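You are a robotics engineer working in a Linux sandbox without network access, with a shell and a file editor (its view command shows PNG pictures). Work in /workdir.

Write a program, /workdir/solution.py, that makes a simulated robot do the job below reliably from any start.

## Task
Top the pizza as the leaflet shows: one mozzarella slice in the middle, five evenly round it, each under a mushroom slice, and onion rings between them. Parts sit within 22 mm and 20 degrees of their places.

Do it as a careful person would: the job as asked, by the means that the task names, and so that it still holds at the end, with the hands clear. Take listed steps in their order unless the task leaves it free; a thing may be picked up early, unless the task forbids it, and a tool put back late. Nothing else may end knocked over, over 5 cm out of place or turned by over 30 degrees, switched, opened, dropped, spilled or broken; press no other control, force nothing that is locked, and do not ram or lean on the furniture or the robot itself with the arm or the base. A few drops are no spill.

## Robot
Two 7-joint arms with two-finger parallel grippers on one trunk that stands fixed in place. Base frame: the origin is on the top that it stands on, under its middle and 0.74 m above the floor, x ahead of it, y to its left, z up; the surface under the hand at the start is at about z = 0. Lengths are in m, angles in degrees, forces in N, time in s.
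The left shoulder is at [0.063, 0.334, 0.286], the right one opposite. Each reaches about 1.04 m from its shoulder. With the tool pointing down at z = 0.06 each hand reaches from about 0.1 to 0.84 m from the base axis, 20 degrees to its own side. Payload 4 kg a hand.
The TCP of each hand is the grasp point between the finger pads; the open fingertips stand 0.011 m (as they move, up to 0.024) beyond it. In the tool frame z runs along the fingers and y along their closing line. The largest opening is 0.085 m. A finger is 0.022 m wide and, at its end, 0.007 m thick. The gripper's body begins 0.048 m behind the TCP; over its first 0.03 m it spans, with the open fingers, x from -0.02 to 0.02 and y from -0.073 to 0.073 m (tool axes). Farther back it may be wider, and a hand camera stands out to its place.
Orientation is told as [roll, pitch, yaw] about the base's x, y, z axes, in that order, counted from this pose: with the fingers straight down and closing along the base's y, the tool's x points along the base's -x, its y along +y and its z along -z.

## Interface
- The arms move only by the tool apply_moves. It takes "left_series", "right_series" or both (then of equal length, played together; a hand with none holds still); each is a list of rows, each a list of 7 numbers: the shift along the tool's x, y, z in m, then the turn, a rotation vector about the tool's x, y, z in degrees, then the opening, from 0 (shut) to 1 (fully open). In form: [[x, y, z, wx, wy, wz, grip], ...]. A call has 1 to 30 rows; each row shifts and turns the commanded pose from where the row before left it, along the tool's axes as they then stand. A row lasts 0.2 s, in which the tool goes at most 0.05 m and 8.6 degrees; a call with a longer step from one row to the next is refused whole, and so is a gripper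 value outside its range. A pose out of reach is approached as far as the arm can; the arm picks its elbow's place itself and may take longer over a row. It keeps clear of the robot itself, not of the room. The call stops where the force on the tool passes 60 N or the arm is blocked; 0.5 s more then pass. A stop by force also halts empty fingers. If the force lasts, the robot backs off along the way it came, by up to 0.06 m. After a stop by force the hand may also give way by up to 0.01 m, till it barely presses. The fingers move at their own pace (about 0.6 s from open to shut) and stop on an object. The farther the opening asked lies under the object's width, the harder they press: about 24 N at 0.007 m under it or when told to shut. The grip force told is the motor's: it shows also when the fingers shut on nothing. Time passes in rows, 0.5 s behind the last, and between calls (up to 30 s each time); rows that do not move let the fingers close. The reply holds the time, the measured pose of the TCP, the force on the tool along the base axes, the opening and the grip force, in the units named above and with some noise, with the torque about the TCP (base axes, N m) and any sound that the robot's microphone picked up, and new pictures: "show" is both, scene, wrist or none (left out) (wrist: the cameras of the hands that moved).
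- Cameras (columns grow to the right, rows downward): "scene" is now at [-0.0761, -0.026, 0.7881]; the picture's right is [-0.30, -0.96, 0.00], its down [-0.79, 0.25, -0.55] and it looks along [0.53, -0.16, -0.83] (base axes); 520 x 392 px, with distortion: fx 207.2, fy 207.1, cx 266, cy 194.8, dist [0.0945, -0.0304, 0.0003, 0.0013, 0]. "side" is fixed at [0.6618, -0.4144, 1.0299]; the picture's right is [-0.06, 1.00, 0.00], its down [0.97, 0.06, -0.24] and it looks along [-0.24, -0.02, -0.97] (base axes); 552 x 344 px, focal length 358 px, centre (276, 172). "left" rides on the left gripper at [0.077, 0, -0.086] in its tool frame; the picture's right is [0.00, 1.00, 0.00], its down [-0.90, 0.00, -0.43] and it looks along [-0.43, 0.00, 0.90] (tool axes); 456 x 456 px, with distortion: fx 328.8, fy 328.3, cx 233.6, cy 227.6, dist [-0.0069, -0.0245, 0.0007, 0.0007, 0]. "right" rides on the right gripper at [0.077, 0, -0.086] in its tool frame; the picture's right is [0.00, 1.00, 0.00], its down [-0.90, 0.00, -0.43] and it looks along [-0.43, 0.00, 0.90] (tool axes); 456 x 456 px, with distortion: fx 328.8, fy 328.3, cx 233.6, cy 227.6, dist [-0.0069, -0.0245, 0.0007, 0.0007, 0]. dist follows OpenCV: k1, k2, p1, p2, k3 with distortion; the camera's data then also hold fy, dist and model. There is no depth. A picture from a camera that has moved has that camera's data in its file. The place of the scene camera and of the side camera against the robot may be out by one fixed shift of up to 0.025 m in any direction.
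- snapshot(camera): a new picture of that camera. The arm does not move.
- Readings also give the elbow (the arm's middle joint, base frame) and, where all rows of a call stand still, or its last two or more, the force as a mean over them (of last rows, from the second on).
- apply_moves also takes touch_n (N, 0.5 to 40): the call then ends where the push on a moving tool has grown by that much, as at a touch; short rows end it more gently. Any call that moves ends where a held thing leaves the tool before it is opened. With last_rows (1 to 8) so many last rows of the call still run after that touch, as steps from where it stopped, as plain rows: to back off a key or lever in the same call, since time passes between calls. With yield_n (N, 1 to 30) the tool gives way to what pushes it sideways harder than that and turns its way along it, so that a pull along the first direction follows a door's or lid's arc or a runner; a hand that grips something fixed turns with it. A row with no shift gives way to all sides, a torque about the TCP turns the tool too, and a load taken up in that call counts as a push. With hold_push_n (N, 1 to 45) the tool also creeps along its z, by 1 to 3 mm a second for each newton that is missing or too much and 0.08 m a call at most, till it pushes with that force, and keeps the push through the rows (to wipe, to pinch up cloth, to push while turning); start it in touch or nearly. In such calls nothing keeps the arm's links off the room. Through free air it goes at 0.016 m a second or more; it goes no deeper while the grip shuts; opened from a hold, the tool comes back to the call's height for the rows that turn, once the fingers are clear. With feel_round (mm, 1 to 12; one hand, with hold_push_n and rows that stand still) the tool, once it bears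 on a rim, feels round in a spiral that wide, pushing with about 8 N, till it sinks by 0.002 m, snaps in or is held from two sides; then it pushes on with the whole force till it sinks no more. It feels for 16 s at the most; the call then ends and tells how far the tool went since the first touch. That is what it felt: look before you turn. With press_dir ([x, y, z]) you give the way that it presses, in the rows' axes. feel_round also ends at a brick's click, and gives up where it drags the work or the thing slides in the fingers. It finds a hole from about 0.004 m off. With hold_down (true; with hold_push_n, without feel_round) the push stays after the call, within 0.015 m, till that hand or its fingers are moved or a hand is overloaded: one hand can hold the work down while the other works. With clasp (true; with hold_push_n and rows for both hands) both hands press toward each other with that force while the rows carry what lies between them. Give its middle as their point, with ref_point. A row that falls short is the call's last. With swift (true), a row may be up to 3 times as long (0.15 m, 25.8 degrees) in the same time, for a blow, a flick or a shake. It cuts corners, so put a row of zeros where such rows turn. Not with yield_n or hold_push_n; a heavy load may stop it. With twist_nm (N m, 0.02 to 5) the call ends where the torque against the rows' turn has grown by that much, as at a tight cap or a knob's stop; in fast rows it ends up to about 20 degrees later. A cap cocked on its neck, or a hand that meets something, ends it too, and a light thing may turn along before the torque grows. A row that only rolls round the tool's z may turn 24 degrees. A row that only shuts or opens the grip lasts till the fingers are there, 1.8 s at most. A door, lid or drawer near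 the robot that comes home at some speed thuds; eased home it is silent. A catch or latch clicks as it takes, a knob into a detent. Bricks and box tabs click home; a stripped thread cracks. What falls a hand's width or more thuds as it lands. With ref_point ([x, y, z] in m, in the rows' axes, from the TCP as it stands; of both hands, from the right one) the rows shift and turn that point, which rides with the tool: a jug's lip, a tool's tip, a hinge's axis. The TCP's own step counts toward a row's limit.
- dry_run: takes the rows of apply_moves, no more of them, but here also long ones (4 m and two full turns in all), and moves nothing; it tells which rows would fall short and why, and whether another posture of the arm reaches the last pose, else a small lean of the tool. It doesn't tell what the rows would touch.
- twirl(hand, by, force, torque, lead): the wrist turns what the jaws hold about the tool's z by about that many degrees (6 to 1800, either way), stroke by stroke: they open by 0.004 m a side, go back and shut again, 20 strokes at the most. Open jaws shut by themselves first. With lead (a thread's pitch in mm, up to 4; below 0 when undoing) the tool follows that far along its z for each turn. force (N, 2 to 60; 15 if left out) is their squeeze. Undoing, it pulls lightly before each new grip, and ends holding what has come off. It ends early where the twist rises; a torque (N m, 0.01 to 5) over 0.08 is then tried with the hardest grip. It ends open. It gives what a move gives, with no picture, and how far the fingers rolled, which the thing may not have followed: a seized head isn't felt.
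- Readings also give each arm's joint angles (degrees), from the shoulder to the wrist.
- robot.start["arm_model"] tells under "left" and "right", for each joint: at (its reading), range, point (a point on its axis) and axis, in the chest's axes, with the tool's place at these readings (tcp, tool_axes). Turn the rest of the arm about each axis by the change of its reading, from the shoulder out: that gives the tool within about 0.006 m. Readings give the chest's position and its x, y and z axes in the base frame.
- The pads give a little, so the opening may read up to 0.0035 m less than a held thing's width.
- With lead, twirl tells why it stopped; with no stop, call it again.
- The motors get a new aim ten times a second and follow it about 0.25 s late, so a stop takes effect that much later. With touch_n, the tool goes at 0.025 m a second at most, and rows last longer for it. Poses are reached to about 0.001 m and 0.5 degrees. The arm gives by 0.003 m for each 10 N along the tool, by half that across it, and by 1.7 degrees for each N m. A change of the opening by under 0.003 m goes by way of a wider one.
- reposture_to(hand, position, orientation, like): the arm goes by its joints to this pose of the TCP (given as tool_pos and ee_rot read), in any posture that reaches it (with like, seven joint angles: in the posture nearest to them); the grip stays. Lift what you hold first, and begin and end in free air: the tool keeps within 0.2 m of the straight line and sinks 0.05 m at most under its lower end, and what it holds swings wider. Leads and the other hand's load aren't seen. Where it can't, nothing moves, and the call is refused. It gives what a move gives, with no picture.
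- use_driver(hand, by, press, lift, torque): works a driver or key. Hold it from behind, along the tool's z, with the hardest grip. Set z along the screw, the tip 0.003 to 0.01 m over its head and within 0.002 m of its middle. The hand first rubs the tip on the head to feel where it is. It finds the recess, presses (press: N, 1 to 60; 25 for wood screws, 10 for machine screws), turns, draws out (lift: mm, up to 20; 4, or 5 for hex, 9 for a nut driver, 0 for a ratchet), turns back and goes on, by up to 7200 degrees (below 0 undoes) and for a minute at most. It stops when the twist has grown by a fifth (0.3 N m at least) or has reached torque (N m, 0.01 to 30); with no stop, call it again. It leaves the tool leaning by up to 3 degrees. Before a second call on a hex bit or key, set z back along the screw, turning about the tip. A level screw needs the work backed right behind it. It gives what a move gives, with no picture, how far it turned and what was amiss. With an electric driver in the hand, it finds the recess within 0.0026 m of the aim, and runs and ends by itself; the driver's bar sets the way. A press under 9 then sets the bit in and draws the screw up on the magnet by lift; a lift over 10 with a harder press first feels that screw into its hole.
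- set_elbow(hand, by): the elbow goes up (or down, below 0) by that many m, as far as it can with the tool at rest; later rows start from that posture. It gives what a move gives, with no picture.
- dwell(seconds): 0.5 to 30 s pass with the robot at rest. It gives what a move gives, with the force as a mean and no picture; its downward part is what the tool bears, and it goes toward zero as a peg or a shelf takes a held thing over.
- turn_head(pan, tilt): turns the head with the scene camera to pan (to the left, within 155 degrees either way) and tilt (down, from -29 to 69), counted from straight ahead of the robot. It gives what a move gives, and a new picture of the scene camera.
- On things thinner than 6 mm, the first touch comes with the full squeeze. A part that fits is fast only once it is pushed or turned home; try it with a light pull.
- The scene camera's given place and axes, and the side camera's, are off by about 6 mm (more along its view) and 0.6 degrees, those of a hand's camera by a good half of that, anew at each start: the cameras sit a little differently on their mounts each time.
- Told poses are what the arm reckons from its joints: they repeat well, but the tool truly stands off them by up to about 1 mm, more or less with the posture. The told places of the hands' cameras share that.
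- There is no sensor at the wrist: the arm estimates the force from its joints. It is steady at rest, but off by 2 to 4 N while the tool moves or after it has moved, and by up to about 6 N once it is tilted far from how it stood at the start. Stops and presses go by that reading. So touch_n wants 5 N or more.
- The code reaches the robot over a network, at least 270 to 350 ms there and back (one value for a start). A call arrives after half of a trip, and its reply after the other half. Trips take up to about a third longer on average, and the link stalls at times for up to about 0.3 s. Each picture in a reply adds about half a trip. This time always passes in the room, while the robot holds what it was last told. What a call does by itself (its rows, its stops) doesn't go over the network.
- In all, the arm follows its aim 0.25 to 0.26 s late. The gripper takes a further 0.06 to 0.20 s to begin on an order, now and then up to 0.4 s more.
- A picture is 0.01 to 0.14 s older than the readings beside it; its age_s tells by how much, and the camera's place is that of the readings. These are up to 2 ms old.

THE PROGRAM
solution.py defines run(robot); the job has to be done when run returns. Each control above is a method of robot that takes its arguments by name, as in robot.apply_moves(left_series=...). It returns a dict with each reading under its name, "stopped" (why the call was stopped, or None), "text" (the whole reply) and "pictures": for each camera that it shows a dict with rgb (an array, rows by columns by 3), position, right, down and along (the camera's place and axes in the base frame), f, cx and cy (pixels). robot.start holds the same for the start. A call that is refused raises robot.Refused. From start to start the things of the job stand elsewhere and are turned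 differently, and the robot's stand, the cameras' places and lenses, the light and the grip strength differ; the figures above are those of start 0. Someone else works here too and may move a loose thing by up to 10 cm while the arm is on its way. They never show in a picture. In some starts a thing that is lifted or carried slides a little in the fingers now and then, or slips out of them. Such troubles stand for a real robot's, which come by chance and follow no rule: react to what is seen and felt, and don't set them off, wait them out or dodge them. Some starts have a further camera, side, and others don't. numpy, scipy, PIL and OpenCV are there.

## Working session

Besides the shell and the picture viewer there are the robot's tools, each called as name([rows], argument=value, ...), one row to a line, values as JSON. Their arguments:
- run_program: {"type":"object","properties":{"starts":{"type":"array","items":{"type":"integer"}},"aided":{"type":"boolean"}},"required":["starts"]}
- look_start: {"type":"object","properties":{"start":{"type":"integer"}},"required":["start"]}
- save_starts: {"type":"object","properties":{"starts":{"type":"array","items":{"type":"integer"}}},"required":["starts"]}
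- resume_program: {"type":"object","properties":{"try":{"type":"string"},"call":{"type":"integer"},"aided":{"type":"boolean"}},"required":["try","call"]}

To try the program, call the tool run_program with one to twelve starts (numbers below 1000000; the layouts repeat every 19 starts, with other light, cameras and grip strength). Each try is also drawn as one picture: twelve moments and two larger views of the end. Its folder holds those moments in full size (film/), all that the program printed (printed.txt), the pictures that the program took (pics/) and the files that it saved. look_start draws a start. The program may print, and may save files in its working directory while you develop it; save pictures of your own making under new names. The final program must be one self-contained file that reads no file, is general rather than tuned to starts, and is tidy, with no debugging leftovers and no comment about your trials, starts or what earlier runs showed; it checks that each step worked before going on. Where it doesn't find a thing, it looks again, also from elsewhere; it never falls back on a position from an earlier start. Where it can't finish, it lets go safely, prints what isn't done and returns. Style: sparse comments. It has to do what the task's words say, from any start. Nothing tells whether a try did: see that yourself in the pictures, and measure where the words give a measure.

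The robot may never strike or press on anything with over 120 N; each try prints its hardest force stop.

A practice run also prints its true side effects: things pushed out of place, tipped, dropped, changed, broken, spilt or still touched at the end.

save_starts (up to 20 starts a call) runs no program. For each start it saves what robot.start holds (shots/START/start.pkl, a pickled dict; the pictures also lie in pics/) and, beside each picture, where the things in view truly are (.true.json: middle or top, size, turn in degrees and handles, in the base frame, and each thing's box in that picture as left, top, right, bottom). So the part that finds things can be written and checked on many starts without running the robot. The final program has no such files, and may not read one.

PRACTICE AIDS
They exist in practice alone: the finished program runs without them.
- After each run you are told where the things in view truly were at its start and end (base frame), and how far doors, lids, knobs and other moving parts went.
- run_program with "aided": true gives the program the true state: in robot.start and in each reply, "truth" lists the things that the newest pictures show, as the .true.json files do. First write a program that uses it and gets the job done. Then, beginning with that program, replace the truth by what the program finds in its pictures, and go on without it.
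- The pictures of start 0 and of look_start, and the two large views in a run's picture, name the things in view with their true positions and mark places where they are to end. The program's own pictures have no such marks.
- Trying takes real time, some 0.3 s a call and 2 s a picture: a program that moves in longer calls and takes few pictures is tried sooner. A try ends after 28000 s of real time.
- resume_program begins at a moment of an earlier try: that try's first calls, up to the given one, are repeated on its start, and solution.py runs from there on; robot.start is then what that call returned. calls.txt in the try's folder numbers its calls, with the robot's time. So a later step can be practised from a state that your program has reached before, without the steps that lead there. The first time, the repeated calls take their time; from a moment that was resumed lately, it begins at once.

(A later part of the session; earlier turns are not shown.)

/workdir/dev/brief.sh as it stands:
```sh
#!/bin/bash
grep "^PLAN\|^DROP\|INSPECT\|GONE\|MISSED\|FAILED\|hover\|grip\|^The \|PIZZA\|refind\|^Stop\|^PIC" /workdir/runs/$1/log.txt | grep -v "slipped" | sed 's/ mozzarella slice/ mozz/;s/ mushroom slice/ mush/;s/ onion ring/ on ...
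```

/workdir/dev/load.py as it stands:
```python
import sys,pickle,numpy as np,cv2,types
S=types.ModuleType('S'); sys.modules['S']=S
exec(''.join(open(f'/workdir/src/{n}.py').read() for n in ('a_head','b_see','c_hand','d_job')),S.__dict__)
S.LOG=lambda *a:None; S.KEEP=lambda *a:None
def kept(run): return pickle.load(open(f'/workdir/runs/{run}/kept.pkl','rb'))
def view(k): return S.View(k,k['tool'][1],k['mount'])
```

```bash
cd /workdir; python3 dev/check.py 030; for r in runs/030*; do echo "== $r"; dev/brief.sh $(basename $r) | grep -v "PLAN\| hover\| grip" | cut -c1-170; grep -A8 "PLAN.*mush" $r/log.txt | grep " grip" | awk '{printf "%s/%s ",$2,$3}'; echo; done
```

```text
030_start21 OK  mozz 6: 3mm yaw 17 tilt 0 | mush 5: 3mm yaw 1 tilt 0 | onio 4: 4mm tilt 0
030_start24 OK  mozz 6: 4mm yaw 3 tilt 0 | mush 5: 2mm yaw 1 tilt 0 | onio 4: 2mm tilt 0
030_start25 OK  mozz 6: 6mm yaw 8 tilt 0 | mush 5: 5mm yaw 3 tilt 0 | onio 4: 5mm tilt 0
030_start26 OK  mozz 6: 2mm yaw 6 tilt 0 | mush 5: 3mm yaw 0 tilt 0 | onio 4: 3mm tilt 0
030_start27 OK  mozz 6: 4mm yaw 10 tilt 0 | mush 5: 4mm yaw 2 tilt 0 | onio 4: 5mm tilt 0
030_start28 OK  mozz 6: 5mm yaw 5 tilt 0 | mush 5: 1mm yaw 1 tilt 0 | onio 4: 2mm tilt 0
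030_start29 OK  mozz 6: 2mm yaw 4 tilt 0 | mush 5: 1mm yaw 3 tilt 0 | onio 4: 2mm tilt 0
030_start30 OK  mozz 6: 6mm yaw 9 tilt 0 | mush 5: 6mm yaw 4 tilt 0 | onio 4: 7mm tilt 0
== runs/030_start21
29: refind [363.5 27.4 10. ] share 0.52
58: The pizza is topped.
0.042/7.1 0.042/6.9 0.0424/7.3 0.042/7.7 0.042/6.9 
== runs/030_start24
39: The mush was not found as expected; looking again.
41: INSPECT mush [ 518. -286. 29.] [(430, -304, 28, 3, 0.9), (509, -266, 29, 4, 0.84), (430, -291, 23, 15, 0.57), (501, -262, 25, 11, 0.52), (556, -279, 14, 14, 0.45)]
41:  GONE [ 518. -286. 29.]
43: INSPECT mush [ 518. -286. 29.] [(509, -266, 29, 3, 0.88), (431, -304, 29, 2, 0.86), (431, -291, 25, 14, 0.6), (499, -262, 22, 12, 0.53), (504, -278, 24, 30, 0.46)]
45: INSPECT mush [ 449. -214. 29.] [(409, -163, 29, 1, 0.92), (368, -241, 29, 2, 0.92), (430, -304, 29, 3, 0.92), (508, -266, 29, 3, 0.9), (414, -175, 27, 30, 0.59), (431
47: INSPECT mush [ 588. -357. 29.] [(510, -265, 28, 5, 0.85), (520, -278, 20, 66, 0.68), (505, -275, 17, 23, 0.62), (628, -334, 20, 15, 0.52), (556, -281, 11, 13, 0.49), 
49: INSPECT mush [ 446. -355. 29.] [(430, -305, 29, 2, 0.92), (509, -267, 29, 2, 0.91), (431, -293, 24, 13, 0.56), (501, -280, 25, 45, 0.51)]
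51: INSPECT mush [ 590. -216. 29.] [(510, -265, 29, 9, 0.78), (513, -252, 22, 56, 0.55), (676, -283, 23, 9, 0.53), (507, -278, 11, 17, 0.5)]
70: The pizza is topped.
0.042/7.9 0.042/8.2 0.042/7.6 0.042/7.7 0.042/8.2 
== runs/030_start25
4: FAILED MOVE stopped in row 12 (left hand): the held thing left the tool; the comma 1.1 mm 0.3 deg [-1.8, 0.7, 0.0]
6: INSPECT mozz [351. 82. 51.] [(360, 110, 19, 1, 0.94)]
61: The pizza is topped.
0.0416/10.0 0.0416/9.5 0.0416/10.1 0.042/8.8 0.0416/9.8 
== runs/030_start26
32: FAILED MOVE stopped in row 8 (left hand): the held thing left the tool; the comman 226.0 mm 25.2 deg [-0.2, 0.6, -0.7]
34: INSPECT mush [ 334. -193. 52.] [(335, -249, 22, 4, 0.92), (408, -181, 20, 15, 0.55), (405, -250, 21, 13, 0.49)]
59: The pizza is topped.
0.0421/7.3 0.0421/8.0 0.0423/6.5 0.0421/8.3 0.0421/8.3 0.0421/7.6 
== runs/030_start27
55: The pizza is topped.
0.0419/7.5 0.0419/7.7 0.0419/7.8 0.0419/7.2 0.0419/7.6 
== runs/030_start28
57:  MISSED mush [ 379. -380. 29.]
59: INSPECT mush [ 379. -380. 29.] [(371, -358, 29, 8, 0.87), (448, -317, 29, 9, 0.82), (307, -297, 29, 4, 0.77), (293, -294, 3, 48, 0.63), (438, -311, 26, 22, 0.62), (31
59:  GONE [ 379. -380. 29.]
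59: The pizza is topped.
0.0419/8.3 0.0419/8.7 0.0419/8.4 0.0419/8.9 0.0419/8.4 
== runs/030_start29
26: The mush was not found as expected; looking again.
28: INSPECT mush [ 602. -410. 21.] [(552, -364, 21, 4, 0.92), (552, -462, 22, 5, 0.9), (636, -462, 21, 8, 0.9), (503, -416, 21, 5, 0.87), (600, -506, 21, 5, 0.54)]
28:  GONE [ 602. -410. 21.]
31: INSPECT mush [ 637. -463. 21.] [(637, -468, 22, 3, 0.91), (553, -465, 21, 8, 0.89), (602, -511, 21, 14, 0.89)]
35: FAILED MOVE stopped in row 3 (right hand): the held thing left the tool; the comma 414.2 mm 26.1 deg [-0.1, 0.7, 0.0]
37: INSPECT mush [ 604. -508. 35.] [(638, -474, 23, 5, 0.92), (601, -516, 22, 3, 0.91), (508, -429, 27, 6, 0.53)]
71: The pizza is topped.
0.0396/0.7 mushroom/slice 0.0422/8.9 0.0419/8.1 0.0419/8.1 0.0363/8.8 
== runs/030_start30
38: The mush was not found as expected; looking again.
40: INSPECT mush [ 587. -393. 21.] [(585, -481, 22, 10, 0.89), (530, -306, 17, 10, 0.47), (494, -336, 15, 13, 0.45)]
40:  GONE [ 587. -393. 21.]
58: The pizza is topped.
0.0421/7.4 0.0424/7.1 0.0424/7.5 0.0421/6.7 0.0424/7.3 
```

View /workdir/runs/030_start29/film.png

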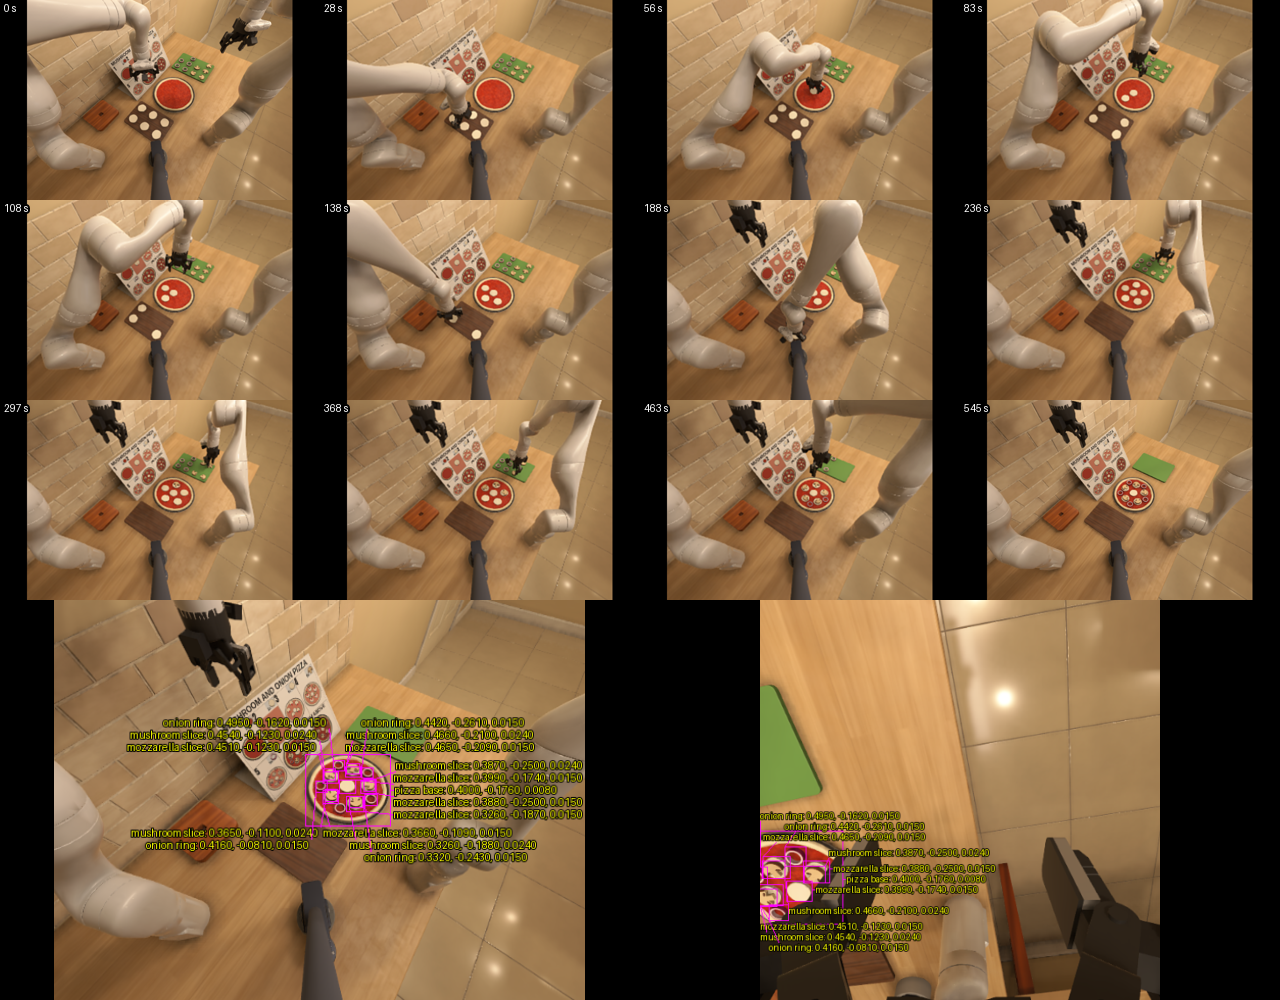

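```bash
cd /workdir && cat build.sh && wc -l src/*.py && cat src/a_head.py src/b_see.py
```

```text
#!/bin/bash
cd /workdir
CORE="src/a_head.py src/b_see.py src/c_hand.py src/d_job.py"
if [ "$1" = final ]; then cat $CORE | grep -v '# DEV' > solution.py
else cat $CORE src/dev.py ${1:+src/x_$1.py} > solution.py; fi
python3 -m py_compile solution.py && wc -l solution.py
   55 src/a_head.py
  380 src/b_see.py
  246 src/c_hand.py
  715 src/d_job.py
   28 src/dev.py
   16 src/x_angles.py
   56 src/x_drops.py
   39 src/x_grips.py
   25 src/x_inject.py
   32 src/x_shift.py
 1592 total
"""Top the pizza as its leaflet shows: mozzarella, then mushrooms, then onion rings."""
from collections import Counter
from dataclasses import dataclass, replace

import cv2
import numpy as np
from scipy.ndimage import map_coordinates
from scipy.optimize import least_squares, linear_sum_assignment, minimize
from scipy.spatial.transform import Rotation

UP = np.array([0.0, 0.0, 1.0])
TOOL_DOWN = np.diag([-1.0, 1.0, -1.0])

# Sizes of the things, in m.
BOARD_Z, SAUCE_Z, CRUST_Z, RIM_Z = 0.012, 0.010, 0.016, 0.009
SAUCE_R, CRUST_R, PAN_R = 0.122, 0.130, 0.150
PAN_PROFILE = np.array([(SAUCE_R, SAUCE_Z), (CRUST_R - 0.003, CRUST_Z), (CRUST_R + 0.005, CRUST_Z),
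                        (CRUST_R + 0.010, RIM_Z), (PAN_R + 0.001, RIM_Z), (PAN_R + 0.002, 0)])
STACK_R, RING_R = 0.075, 0.096
LEAFLET_W, LEAFLET_H, LEAFLET_SLOPE = 0.42, 0.297, 60.0


def unit(degrees):
    a = np.radians(degrees)
    return np.stack([np.cos(a), np.sin(a), 0 * a], -1)


def bearing(v):
    return float(np.degrees(np.arctan2(v[1], v[0])))


def wrap(degrees):
    return (degrees + 180) % 360 - 180


def turn(vector):
    return Rotation.from_rotvec(vector, degrees=True).as_matrix()


def turn_vector(matrix):
    return Rotation.from_matrix(matrix).as_rotvec(degrees=True)


def apart(a, b):
    return float(np.hypot(a[0] - b[0], a[1] - b[1]))


def spread(points, centre):
    return np.linalg.norm(points[:, :2] - centre[:2], axis=1)


def at_height(p, z):
    return np.array([p[0], p[1], z])


# ---------------------------------------------------------------- shapes

def edge(points):
    """Middles and left normals of a line given in mm; the brighter side is on its left."""
    points = np.asarray(points, float) / 1000
    step = np.diff(points, axis=0)
    normals = np.c_[-step[:, 1], step[:, 0]] / np.linalg.norm(step, axis=1)[:, None]
    return np.c_[points[:-1] + step / 2, np.zeros(len(step)), normals, np.zeros(len(step))]


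def arc(centre, a, b, start, end, count, lean=0):
    return (unit(np.linspace(start, end, count + 1)) * [a, b, 0] @ turn(UP * lean).T)[:, :2] + centre


def cheese_edges():
    a = np.linspace(0, 360, 73)
    r = 27 + 0.93 * unit(2 * a + 90)[:, 0] + 0.5 * unit(5 * a + 57)[:, 0]
    return edge(unit(a)[:, :2] * r[:, None]) - [0, 0, 0.0012, 0, 0, 0]


def mushroom_edges():
    stem = [(-7, -9), (-7, -13), (-7, -17)], [(-5, -19.3), (0, -19.3), (5, -19.3)], [(7, -17), (7, -13), (7, -9)]
    return np.vstack([edge(arc((0, -2.5), 20.5, 20, 5, 175, 26)),
                      edge(arc((-12.6, -3.5), 5.8, 3.1, 360, 0, 14, 25)),
                      edge(arc((12.6, -3.5), 5.8, 3.1, 360, 0, 14, -25)),
                      *map(edge, stem)])


def onion_edges():
    return np.vstack([edge(arc((0, 0), 18.3, 18.3, 0, 360, 40)), edge(arc((0, 0), 14.7, 14.7, 360, 0, 32))])


@dataclass(frozen=True, eq=False)
class Kind:
    name: str
    edges: np.ndarray
    radius: float
    thick: float
    shorter: float    # by how much it is smaller along its y than along its x
    turns: int        # templates tried in a search
    spare: float      # opening over its width, to come down round it
    pinch: float      # opening under its width, to hold it
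    tip_gap: float    # fingertips above its underside

    def width(self, angle):
        return 2 * self.radius - self.shorter * abs(unit(angle)[0])


# The mushroom is soft: its pinch is firm enough to stall the fingers and too light to dent it.
CHEESE = Kind("mozzarella slice", cheese_edges(), 0.0275, 0.010, 0.0, 1, 0.0170, 0.0050, 0.002)
MUSHROOM = Kind("mushroom slice", mushroom_edges(), 0.0228, 0.009, 0.006, 30, 0.0110, 0.0061, 0.002)
ONION = Kind("onion ring", onion_edges(), 0.0200, 0.010, 0.0, 1, 0.0160, 0.0050, 0.003)
KINDS = (CHEESE, MUSHROOM, ONION)


@dataclass(eq=False)
class Part:
    kind: Kind
    top: np.ndarray   # middle of the upper face
    axes: np.ndarray
    score: float = 0.0
    measured: bool = False  # its height and slant were seen, not assumed

    @property
    def yaw(self):
        return bearing(self.axes[:, 0])

    @property
    def tilt(self):
        return float(np.degrees(np.arccos(np.clip(self.axes[2, 2], -1, 1))))

    @property
    def highest(self):
        return self.top[2] + self.kind.radius * np.hypot(*self.axes[:2, 2])

    @property
    def lowest(self):
        return 2 * self.top[2] - self.highest - self.kind.thick * self.axes[2, 2]

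    def covers(self, other):
        return self.top[2] > other.top[2] + 0.003 and apart(self.top, other.top) < self.kind.radius + other.kind.radius - 0.004

    def edges(self):
        return self.top + self.kind.edges[:, :3] @ self.axes.T, self.kind.edges[:, 3:] @ self.axes.T

    def moved(self, rotation, shift):
        return replace(self, top=rotation @ self.top + shift, axes=rotation @ self.axes)


# ---------------------------------------------------------------- pictures

class View:
    def __init__(self, picture, tool_axes=np.eye(3), mount=np.zeros(6)):
        self.lens = picture
        self.tool_axes = tool_axes
        self.told = (np.array(picture["position"], float),
                     np.array([picture[k] for k in ("right", "down", "along")], float).T)
        self.position, self.axes = self.pose(mount)
        rgb = cv2.GaussianBlur(picture["rgb"].astype(np.float32), (0, 0), 0.7)
        r, g, b = cv2.split(rgb)
        self.light = np.log(0.25 * r + 0.35 * g + 0.4 * b + 20)
        self.red = (r - g) / (r + g + 30)
        self.pale = (b + 5) / (np.maximum(r, g) + 30)

    def pose(self, mount):
        """The camera's place and axes, corrected by its mount's shift (m) and turn (degrees)."""
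        position, axes = self.told
        return position + self.tool_axes @ mount[:3], turn(self.tool_axes @ mount[3:]) @ axes

    def project(self, points):
        c = (points - self.position) @ self.axes
        depth = np.maximum(c[..., 2], 1e-6)
        x, y = c[..., 0] / depth, c[..., 1] / depth
        r2 = x * x + y * y
        k1, k2, p1, p2, k3 = self.lens.get("dist", np.zeros(5))
        gain = 1 + r2 * (k1 + r2 * (k2 + r2 * k3))
        u = self.lens["f"] * (x * gain + 2 * p1 * x * y + p2 * (r2 + 2 * x * x)) + self.lens["cx"]
        v = self.lens.get("fy", self.lens["f"]) * (y * gain + p1 * (r2 + 2 * y * y) + 2 * p2 * x * y) + self.lens["cy"]
        rows, columns = self.light.shape
        return u, v, (r2 < 2.8) & (u > 1) & (v > 1) & (u < columns - 2) & (v < rows - 2)

    def shows(self, part):
        """Whether the part's place is in a hand's picture, clear of its fingers."""
        _, rows, inside = self.project(part.top + part.kind.radius * unit(np.arange(0.0, 360, 90)))
        return inside.all() and rows.max() < 0.6 * len(self.light)

    def sample(self, image, points):
        u, v, inside = self.project(points)
        return map_coordinates(image, [v * inside, u * inside], order=1), inside


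def grid(centre, z, half, step):
    ticks = np.arange(-round(half / step), round(half / step) + 1) * step
    x, y = np.meshgrid(centre[0] + ticks, centre[1] + ticks)
    return np.dstack([x, y, np.full_like(x, z)])


def slopes(view, image, points, soft):
    """Directions in which a picture gets brighter, on a grid of points."""
    flat, inside = view.sample(image, points)
    gy, gx = np.gradient(cv2.GaussianBlur(flat, (0, 0), 0.7))
    weight = cv2.erode(inside.astype(np.float32), np.ones((7, 7))) / (np.hypot(gx, gy) + soft)
    return np.dstack([gx * weight, gy * weight]).astype(np.float32)


def correlate(field, edges, step, yaw=0):
    rotation = turn(UP * yaw)
    points, normals = edges[:, :3] @ rotation.T / step, edges[:, 3:] @ rotation.T
    half = int(np.abs(points).max()) + 4
    kernel = np.zeros((2 * half + 1, 2 * half + 1, 2), np.float32)
    cells = np.rint(points).astype(int) + half
    np.add.at(kernel, (cells[:, 1], cells[:, 0]), normals[:, :2] / len(edges))
    padded = cv2.copyMakeBorder(field, half, half, half, half, cv2.BORDER_CONSTANT)
    return cv2.matchTemplate(padded, cv2.GaussianBlur(kernel, (0, 0), 0.8), cv2.TM_CCORR)


def peaks(score, least, spacing, most):
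    score = score.copy()
    for _ in range(most):
        row, column = np.unravel_index(score.argmax(), score.shape)
        if score[row, column] < least:
            return
        yield row, column
        cv2.circle(score, (int(column), int(row)), int(spacing), -1.0, -1)


def nearest_edges(view, image, points, normals, reach):
    """Per point: how far along its normal the picture rises most, and by how much per mm."""
    offsets = np.linspace(-reach, reach, 25)
    step = offsets[1] - offsets[0]
    profile, inside = view.sample(image, points[:, None] + offsets[:, None] * normals[:, None])
    rise = np.gradient(profile, axis=1) * 0.001 / step
    best = (rise * (1 - 0.4 * (offsets / reach) ** 2)).argmax(1)
    i, k = np.arange(len(points)), np.clip(best, 1, len(offsets) - 2)
    before, top, after = rise[i, k - 1], rise[i, k], rise[i, k + 1]
    fine = np.clip(0.5 * (after - before) / np.maximum(2 * top - before - after, 1e-6), -1, 1)
    return offsets[k] + fine * step, np.where(inside.all(1) & (best == k), top, 0)


def agreement(part, view):
    """How well the picture's edges follow the part's, from -1 to 1."""
    points, normals = part.edges()
    step = max(0.0006, np.linalg.norm(view.position - part.top) / view.lens["f"])
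    rises = []
    for way in (normals, np.cross(normals, part.axes[:, 2])):
        ahead, inside = view.sample(view.light, points + step * way)
        behind, also = view.sample(view.light, points - step * way)
        rises.append((ahead - behind) * inside * also)
    return float(np.mean(rises[0] / (np.hypot(*rises) + 0.03)))


def fit(part, views, free=False):
    """Draws the part onto its edges in the views; a free fit also finds its height and slant."""
    points, normals = part.kind.edges[:, :3], part.kind.edges[:, 3:]
    give = np.array([30, 30, 20, 30, 30, 40] if free else [30, 30, 0.1, 0.01, 0.01, 40])

    def posed(q):
        return replace(part, top=part.top + q[:3] / 1000, axes=turn([q[3], q[4], 0]) @ turn(UP * q[5]) @ part.axes)

    def misfit(q):
        trial, out = posed(q), [q / give]
        for view, rays, weight in found:
            camera, ways = (view.position - trial.top) @ trial.axes, rays @ trial.axes
            hits = camera + ways * ((points[:, 2] - camera[2]) / ways[:, 2])[:, None]
            error = ((hits - points) * normals).sum(1) / 0.0004
            out.append(weight * error / (1 + error ** 2) ** 0.25)
        return np.concatenate(out)

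    q = np.zeros(6)
    for reach in (0.005,) * free + (0.0035, 0.0025, 0.0018):
        (places, ways), found = posed(q).edges(), []
        for view in views:
            offset, rise = nearest_edges(view, view.light, places, ways, reach)
            found.append((view, places + offset[:, None] * ways - view.position, np.clip(rise / 0.1, 0, 1)))
        q = least_squares(misfit, q, method="lm", max_nfev=80, xtol=1e-4, ftol=1e-4).x
    return replace(posed(q), score=float(np.mean([agreement(posed(q), view) for view in views])))


def with_turn(part, views):
    """Finds how a slice of cheese is turned from the slight waves of its outline."""
    model = np.hypot(*CHEESE.edges[:, :2].T)
    angles = np.degrees(np.arctan2(CHEESE.edges[:, 1], CHEESE.edges[:, 0]))
    yaws, misfit = np.arange(0, 360, 3), 0
    for view in views:
        offset, rise = nearest_edges(view, view.light, *part.edges(), 0.003)
        weight = np.clip(rise / 0.1, 0, 1)[:, None]
        basis = weight * np.c_[np.ones_like(angles), unit(angles)[:, :2]]
        rest = weight * ((model - offset)[:, None] - np.interp(angles[:, None] - yaws, angles, model, period=360))
        rest -= basis @ np.linalg.lstsq(basis, rest, rcond=None)[0]
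        misfit = misfit + np.minimum(np.abs(rest), 0.001).sum(0)
    return fit(replace(part, axes=part.axes @ turn(UP * yaws[misfit.argmin()])), views)


def find_parts(view, kind, centre, z, half, least=0.5):
    """Parts of a kind that lie about level, their tops near height z, within half of centre."""
    step = 0.0012
    points = grid(centre, z, half + 0.032, step)
    field = slopes(view, view.light, points, 0.025)
    yaws = np.arange(kind.turns) * 360 / kind.turns
    scores = np.array([correlate(field, kind.edges, step, yaw) for yaw in yaws])
    parts = []
    for row, column in peaks(scores.max(0), 0.25, 0.018 / step, 12):
        part = Part(kind, at_height(points[row, column], z), turn(UP * yaws[scores[:, row, column].argmax()]))
        part = fit(part, [view])
        if kind is CHEESE and part.score > 0.3:
            part = with_turn(part, [view])
        if part.score >= least and all(apart(part.top, other.top) > 0.015 for other in parts):
            parts.append(part)
    return parts


def sight(view, part, reach):
    """The best match of a part near where it was."""
    matches = [fit(part, [view])]
    if matches[0].score < 0.8 and part.tilt < 3:
        found = find_parts(view, part.kind, part.top, part.top[2], reach, 0.3)
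        matches += [new for new in found if apart(new.top, part.top) < reach]
    return max(matches, key=lambda match: match.score)


def still_there(part, views):
    again = fit(part, views)
    return again.score > 0.6 and apart(again.top, part.top) < 0.005


def onto_level(view, points, z):
    """Where the camera's rays through the points meet the level z."""
    rays = points - view.position
    return view.position + rays * (z - view.position[2]) / rays[..., 2:]


def find_strays(views, kind, centre, half):
    """Parts of a kind at any height and slant, from views of different sides."""
    step, centre = 0.0015, at_height(centre, 0.02)
    plane = grid(centre, centre[2], half + 0.04, step)
    fields = [slopes(view, view.light, plane, 0.025) for view in views]
    places = np.array([grid(centre, z, half, step) for z in np.arange(0.008, 0.046, 0.003)])
    cells = [np.clip(np.rint((onto_level(view, places, centre[2]) - plane[0, 0]) / step).astype(int), 0, len(plane) - 1)
             for view in views]
    cells = [cell[..., 1] * len(plane) + cell[..., 0] for cell in cells]
    slants = [np.zeros(3), *(17 * unit(np.arange(0, 360, 60))), *(33 * unit(np.arange(0, 360, 30)))]
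    shapes = [turn(slant) @ turn(UP * 360 * i / kind.turns) for slant in slants for i in range(kind.turns)]
    best, which = np.zeros(places.shape[:3], np.float32), np.zeros(places.shape[:3], int)
    for number, axes in enumerate(shapes):
        score = 0
        for view, field, cell in zip(views, fields, cells):
            points, normals = Part(kind, centre, axes).edges()
            outline = np.c_[onto_level(view, points, centre[2]) - centre, normals]
            score = score + correlate(field, outline, step).ravel()[cell] / len(views)
        which[score > best] = number
        best = np.maximum(best, score)
    parts = []
    for row, column in peaks(best.max(0), 0.2, 0.012 / step, 10):
        layer = best[:, row, column].argmax()
        part = Part(kind, places[layer, row, column], shapes[which[layer, row, column]])
        part = fit(part, views, free=True)
        if kind is CHEESE and part.score > 0.3:
            part = fit(with_turn(part, views), views, free=True)
        parts.append(replace(part, measured=True))
    kept = []
    for part in sorted(parts, key=lambda part: -part.score):
        if not any(np.linalg.norm(part.top - better.top) < 0.008
                   or part.top[2] > better.top[2] and apart(part.top, better.top) < 0.7 * kind.radius for better in kept):
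            kept.append(part)
    return kept


SAUCE_EDGE = edge(arc((0, 0), SAUCE_R * 1000, SAUCE_R * 1000, 0, 360, 180))


def sauce_edge(view, centre, reach):
    """Outward offsets of the sauce's edge from where it should be, and where that edge is clear."""
    points, inward = at_height(centre, SAUCE_Z + 0.001) + SAUCE_EDGE[:, :3], SAUCE_EDGE[:, 3:]
    offset, rise = nearest_edges(view, view.red, points, inward, reach)
    places = points + offset[:, None] * inward
    brighter = view.sample(view.light, places - 0.005 * inward)[0] - view.sample(view.light, places + 0.005 * inward)[0]
    return -offset, (rise > 0.02) & (brighter > 0.1)


def find_pizza(view, near, half, step=0.003):
    """The pizza's middle and the share of the sauce's edge that was seen."""
    points = grid(near, SAUCE_Z, half + SAUCE_R, step)
    score = correlate(slopes(view, view.red, points, 0.03), SAUCE_EDGE, step)
    centre = points[np.unravel_index(score.argmax(), score.shape)]
    outward = -SAUCE_EDGE[:, 3:5]
    for reach in (0.012, 0.008):
        offset, clear = sauce_edge(view, centre, reach)
        if clear.sum() < 20:
            return centre, 0.0
        shift = least_squares(lambda q: (outward @ q[:2] + q[2] - offset)[clear], np.zeros(3),
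                              loss="soft_l1", f_scale=0.002).x
        centre = centre + [shift[0], shift[1], 0]
    return centre, float(np.mean(clear & (np.abs(outward @ shift[:2] + shift[2] - offset) < 0.005)))


@dataclass
class Leaflet:
    foot: np.ndarray  # middle of its lower edge
    facing: float     # the way that its reader looks, in degrees

    def points(self, right, up):
        rise = unit(self.facing) * np.cos(np.radians(LEAFLET_SLOPE)) + UP * np.sin(np.radians(LEAFLET_SLOPE))
        return self.foot + np.multiply.outer(right, unit(self.facing - 90)) + np.multiply.outer(up, rise)


def find_leaflet(view, pizza):
    """Fits the leaflet by its red drawings and by its lower border against the table."""
    drawings = np.array([(-0.150, 0.172), (-0.049, 0.172), (0.052, 0.172), (0.151, 0.172),
                         (-0.150, 0.050), (-0.024, 0.066), (0.127, 0.060)])
    spots = (drawings[:, None] + 0.022 * unit(np.arange(0, 360, 60))[:, :2]).reshape(-1, 2)
    w, along, up = LEAFLET_W / 2, np.linspace(-0.19, 0.19, 24), np.linspace(0.01, 0.12, 6)

    def border(inset):
        return np.vstack([np.c_[along, 0 * along + inset], np.c_[0 * up + w - inset, up], np.c_[0 * up - w + inset, up]])

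    marks = [spots, border(0.006), border(-0.008), np.c_[along, 0 * along + 0.122]]
    cuts = np.cumsum([len(m) for m in marks])[:-1]
    marks = np.vstack(marks)

    def leaflet(q):
        return Leaflet(at_height(pizza, 0) + unit(q[0]) * q[1] / 100 + unit(q[0] - 90) * q[2] / 100, q[0])

    def likeness(points):
        red, inside = view.sample(view.red, points)
        red = np.split(np.clip(red, 0, 0.3) * inside, cuts, -1)
        pale = np.split(view.sample(view.pale, points)[0] * inside, cuts, -1)
        return np.minimum(red[0].mean(-1) - (red[1].mean(-1) + red[3].mean(-1)) / 2, 0.2), (pale[1] - pale[2]).mean(-1)

    places = np.array([(d, s) for d in np.arange(15, 32) for s in np.arange(-14, 15, 2)], float)
    tries = []
    for facing in np.arange(0.0, 360, 3):
        shifts = (places[:, :1] * unit(facing) + places[:, 1:] * unit(facing - 90)) / 100
        score = sum(likeness(leaflet([facing, 0, 0]).points(*marks.T) + shifts[:, None]))
        tries.append((score.max(), facing, *places[score.argmax()]))
    start = np.array(max(tries)[1:])
    best = minimize(lambda q: -sum(likeness(leaflet(q).points(*marks.T))), start, method="Nelder-Mead",
                    options={"initial_simplex": np.vstack([start, start + np.eye(3)])}).x
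    return leaflet(best), min(likeness(leaflet(best).points(*marks.T)))
```

```bash
cd /workdir && cat src/c_hand.py
```

```text
# ---------------------------------------------------------------- arms

FULL_OPENING = 0.085
PAD_HALF, PAD_THICK = 0.011, 0.007
HAND_BALLS = np.array([(0.077, 0, -0.095, 0.040), (0.060, 0, -0.170, 0.050), (0, 0, -0.150, 0.048),
                       (0, 0.050, -0.068, 0.026), (0, -0.050, -0.068, 0.026),
                       (0, 0.034, 0, 0.016), (0, -0.034, 0, 0.016), (0, 0, -0.230, 0.048)])


def tip_length(opening):
    """How far the fingertips stand beyond the TCP; they swing forward as they close."""
    return np.sqrt(0.05715 ** 2 - (opening / 2 - 0.005) ** 2) - 0.0325


def fingertips(position, axes, opening):
    corners = [(x, side * (opening / 2 + y), tip_length(opening))
               for side in (-1, 1) for y in (0, PAD_THICK) for x in (-PAD_HALF, 0, PAD_HALF)]
    return position + np.array(corners) @ axes.T


def lean_and_yaw(axes):
    """Splits a tool orientation into its lean (a level rotation vector) and its yaw."""
    across = np.cross(-UP, axes[:, 2])
    lean = across / max(np.linalg.norm(across), 1e-9) * np.degrees(np.arccos(np.clip(-axes[2, 2], -1, 1)))
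    return lean, bearing(-(turn(-lean) @ axes)[:, 0])


@dataclass(eq=False)
class Pose:
    position: np.ndarray
    axes: np.ndarray
    twist: float      # the wrist's winding: 0 with the camera on the side away from the shoulder

    def raised(self, by, way=UP):
        return Pose(self.position + way * by, self.axes, self.twist)


class Hand:
    def __init__(self, robot, side):
        self.robot, self.side = robot, side
        model = robot.start["arm_model"][side]
        points = np.array(model["point"])
        self.shoulder = points[1] + robot.start["chest position"]
        self.upper = np.linalg.norm(points[3] - points[1])
        self.fore = np.linalg.norm(points[5] - points[3])
        self.length = np.linalg.norm(model["tcp"] - points[5])
        self.winding = -np.sign(np.array(model["axis"][6]) @ np.array(model["tool_axes"])[:, 2])
        self.mount = np.zeros(6)
        self.calibrated = False
        self.calibrations = 0
        self.rest = None
        self.read(robot.start)
        self.opening = FULL_OPENING

    def read(self, reply):
        self.reply = reply
        position = np.array(reply[self.side + "_tool_pos"], float)
        axes = Rotation.from_euler("xyz", reply[self.side + "_ee_rot"], degrees=True).as_matrix() @ TOOL_DOWN
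        self.pose = self.wound(position, axes, self.winding * reply[self.side + "_joint angles"][6])
        self.width = reply[self.side + "_width"]
        self.squeeze = reply[self.side + "_gripper_force"]
        self.elbow = np.array(reply[self.side + "_elbow"], float)

    def wound(self, position, axes, near=0.0):
        twist = lean_and_yaw(axes)[1] - bearing(position - self.shoulder) - 180
        return Pose(position, axes, near + wrap(twist - near))

    def upright(self, position, twist):
        yaw = bearing(position - self.shoulder) + 180 + twist
        return Pose(position, turn(UP * yaw) @ TOOL_DOWN, twist)

    def easy(self, wrists, outward):
        """Whether the elbow keeps off its stops and the upper arm leans outward, away from its dead point."""
        line = wrists - self.shoulder
        span = np.linalg.norm(line, axis=-1)
        spread = np.arccos(np.clip((self.upper ** 2 + span ** 2 - self.fore ** 2) / (2 * self.upper * span), -1, 1))
        return (span > 0.254) & (span < 0.712) & (np.degrees(np.arctan2(line[..., 2], line @ outward) + spread) < 82)

    def in_reach(self, pose, pivot):
        """Leans a pose about the pivot by the least that makes it easy for the arm; None if no lean does."""
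        wrist, azimuth = pose.position - self.length * pose.axes[:, 2], bearing(pivot - self.shoulder)
        if self.easy(wrist, unit(azimuth)):
            return pose, 0.0
        leans = np.arange(-40, 40.1, 0.25)
        turns = Rotation.from_rotvec(np.outer(leans, unit(azimuth + 90)), degrees=True)
        good = leans[self.easy(pivot + turns.apply(wrist - pivot), unit(azimuth))]
        if not len(good):
            return None, 90.0
        lean = good[np.abs(good).argmin()]
        rotation = turn(unit(azimuth + 90) * lean)
        return self.wound(pivot + rotation @ (pose.position - pivot), rotation @ pose.axes, pose.twist), abs(lean)

    def eased(self, pose):
        return self.in_reach(pose, pose.position)[0] or pose

    def span(self, pose):
        return np.linalg.norm(pose.position - self.length * pose.axes[:, 2] - self.shoulder)

    def balls(self, pose, swivels=(0.0,)):
        """The hand and arm as spheres (x, y, z, radius), the elbow up or swung by the given angles."""
        out = [np.c_[pose.position + HAND_BALLS[:, :3] @ pose.axes.T, HAND_BALLS[:, 3]]]
        wrist = pose.position - self.length * pose.axes[:, 2]
        span = np.linalg.norm(wrist - self.shoulder)
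        line = (wrist - self.shoulder) / span
        along = (self.upper ** 2 - self.fore ** 2 + span ** 2) / (2 * span)
        high = (UP - line * line[2]) / np.sqrt(1 - line[2] ** 2)
        for cos, sin, _ in unit(np.array(swivels)):
            elbow = self.shoulder + line * along + np.sqrt(max(self.upper ** 2 - along ** 2, 0)) * (
                high * cos + np.cross(line, high) * sin)
            out.append(np.c_[np.linspace(wrist, elbow, 5), np.full(5, 0.05)])
            out.append(np.c_[np.linspace(elbow, self.shoulder, 6)[1:-1], np.full(4, 0.05)])
        return np.vstack(out)

    def between(self, start, end, share):
        """A pose on the way, which bends round the shoulder; the wrist never winds past its stop."""
        def mixed(measure):
            return (1 - share) * measure(start) + share * measure(end)

        point = mixed(lambda p: p.position)
        radius = max(apart(point, self.shoulder), min(0.3, *(apart(p.position, self.shoulder) for p in (start, end))))
        azimuth = mixed(lambda p: bearing(p.position - self.shoulder))
        pose = self.upright(at_height(self.shoulder + radius * unit(azimuth), point[2]), mixed(lambda p: p.twist))
        pose.axes = turn(mixed(lambda p: lean_and_yaw(p.axes)[0])) @ pose.axes
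        return self.eased(pose)

    def path(self, start, *stops, pace=0.04):
        """Poses a row apart through the stops, gentle at each leg's ends."""
        poses = []
        for end in stops:
            marks = np.linspace(0, 1, 13)
            trial = [start] + [self.between(start, end, s) for s in marks[1:-1]] + [end]
            rows = np.cumsum([0] + [1e-6 + max(np.linalg.norm(b.position - a.position) / pace,
                                               np.linalg.norm(turn_vector(a.axes.T @ b.axes)) / 7.2)
                                    for a, b in zip(trial, trial[1:])])
            steps = np.r_[0.5, np.ones(int(rows[-1])), 0.5]
            shares = np.interp(np.cumsum(steps)[:-1] / steps.sum() * rows[-1], rows, marks)
            poses += [self.between(start, end, s) for s in shares] + [end]
            start = end
        return poses

    def row(self, start, end):
        shift, spin = start.axes.T @ (end.position - start.position), turn_vector(start.axes.T @ end.axes)
        return [*map(float, np.r_[shift, spin]), self.opening / FULL_OPENING]

    def can_follow(self, poses):
        picked = poses[::-1][::1 + len(poses) // 30][::-1]
        try:
            reply = self.robot.dry_run(**{self.side + "_series": list(map(self.row, [self.pose] + picked, picked))})
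        except self.robot.Refused:
            return True
        LOG("dry run:", reply["text"][-130:])  # DEV
        return "fall short" not in reply["text"]

    def go(self, *stops, pace=0.04, opening=None, look=False, **options):
        """Moves through the stops and tells whether it arrived."""
        if opening is not None and abs(opening - self.opening) > 0.004:
            self.opening = opening
        poses = self.path(self.pose, *stops, pace=pace)
        poses += poses[-1:] * look
        while poses:
            last, rows = self.pose, []
            while poses and len(rows) < 30:
                shift, spin = poses[0].position - last.position, turn_vector(last.axes.T @ poses[0].axes)
                share = 1 / np.ceil(max(np.linalg.norm(shift) / 0.049, np.linalg.norm(spin) / 8.5, 1))
                step = poses.pop(0) if share == 1 else Pose(last.position + share * shift, last.axes @ turn(share * spin), 0)
                rows.append(self.row(last, step))
                last = step
            extra = {"show": "wrist"} if look and not poses else {}
            self.read(self.robot.apply_moves(**{self.side + "_series": rows}, **extra, **options))
            miss = np.linalg.norm(self.pose.position - last.position), np.linalg.norm(turn_vector(self.pose.axes.T @ last.axes))
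            LOG(self.side, "at", (last.position * 1000).round(), "tw %.0f" % last.twist, "miss", ((self.pose.position - last.position) * 1000).round(1), "%.1f" % miss[1], "q", np.round(self.reply[self.side + "_joint angles"]).astype(int), "sw %.0f" % self.swivel(), "t", self.reply["clock"], self.reply["stopped"] or "")  # DEV
            if self.reply["stopped"] or miss[0] > 0.008 or miss[1] > 3:
                LOG("FAILED MOVE", (self.reply["stopped"] or "")[:70], "%.1f mm %.1f deg" % (1000 * miss[0], miss[1]), self.reply[self.side + "_force"])  # DEV
                return False
        return True

    def lower(self, *stops):
        """Goes down gently through the stops and tells by how much a touch ended it short."""
        if self.go(*stops, pace=0.003, touch_n=8):
            return 0.0
        return float(np.linalg.norm(self.pose.position - stops[-1].position))

    def set_fingers(self, opening):
        self.opening = opening
        self.read(self.robot.apply_moves(**{self.side + "_series": [[0.0] * 6 + [opening / FULL_OPENING]]}))
        if abs(self.width - opening) > 0.0015 and (self.squeeze < 2 or self.width < opening):
            self.read(self.robot.dwell(seconds=0.7))

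    def holds(self, kind):
        return self.squeeze > 1.5 and self.opening + 0.0008 < self.width < 2 * kind.radius + 0.004

    def view(self):
        picture = self.reply["pictures"].pop(self.side, None) or self.robot.snapshot(camera=self.side)["pictures"][self.side]
        KEEP(self, picture)  # DEV
        return View(picture, self.pose.axes, self.mount)

    def swivel(self):
        """The angle by which the elbow is swung aside from its highest place."""
        line = self.pose.position - self.length * self.pose.axes[:, 2] - self.shoulder
        out, high = np.cross(line, self.elbow - self.shoulder), np.cross(line, UP)
        return np.degrees(np.arccos(np.clip(out @ high / np.linalg.norm(out) / np.linalg.norm(high), -1, 1)))

    def lift_elbow(self):
        if self.swivel() > 10:
            self.read(self.robot.set_elbow(hand=self.side, by=0.3))
            LOG("elbow", np.round(self.reply[self.side + "_joint angles"]).astype(int), "sw %.0f" % self.swivel(), self.reply["clock"])  # DEV

    def calibrate(self, views, parts):
        """Finds the camera's true mount from level parts of known height, seen in several views."""
        for first in (True, False):
            matches = [[sight(view, part, 0.02) for view in views] for part in parts]
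            if first:
                matches = [[fit(match, [view], free=True) for match, view in zip(row, views)] for row in matches]
            sightings = [{i: onto_level(views[i], match.top, part.top[2]) for i, match in enumerate(row) if match.score > 0.85}
                         for part, row in zip(parts, matches)]
            mount = self.best_mount(views, [seen for seen in sightings if len(seen) > 1])
            if mount is None:
                break
            self.mount, self.calibrated = mount, not first
            for view in views:
                view.position, view.axes = view.pose(mount)

    @staticmethod
    def best_mount(views, sightings):
        """The mount with which the sightings of each part, {view number: top}, fall together; None if unsure."""
        rays = [(k, i, (top - views[i].position) @ views[i].axes, top[2])
                for k, seen in enumerate(sightings) for i, top in seen.items()]
        if len(rays) < 6 or len({ray[1] for ray in rays}) < 3:
            return None

        def misfit(q):
            poses = [view.pose(np.r_[q[:3] / 1000, q[3:6]]) for view in views]
            out = [q[:3] / 4, q[3:6] / 0.4]
            for k, i, ray, z in rays:
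                position, way = poses[i][0], poses[i][1] @ ray
                hit = position + way * (z - position[2]) / way[2]
                out.append((hit[:2] * 1000 - q[6 + 2 * k:8 + 2 * k]) / 0.4)
            return np.concatenate(out)

        start = np.r_[np.zeros(6), np.ravel([np.mean(list(seen.values()), 0)[:2] * 1000 for seen in sightings])]
        result = least_squares(misfit, start, loss="soft_l1", f_scale=2.0)
        LOG("calibration", result.x[:6].round(2), len(rays), "rms %.2f" % (0.4 * np.sqrt(np.mean(result.fun[6:] ** 2))))  # DEV
        sound = np.median(np.abs(result.fun[6:])) < 2 and np.abs(result.x[:3]).max() < 18
        return np.r_[result.x[:3] / 1000, result.x[3:6]] if sound else None
```

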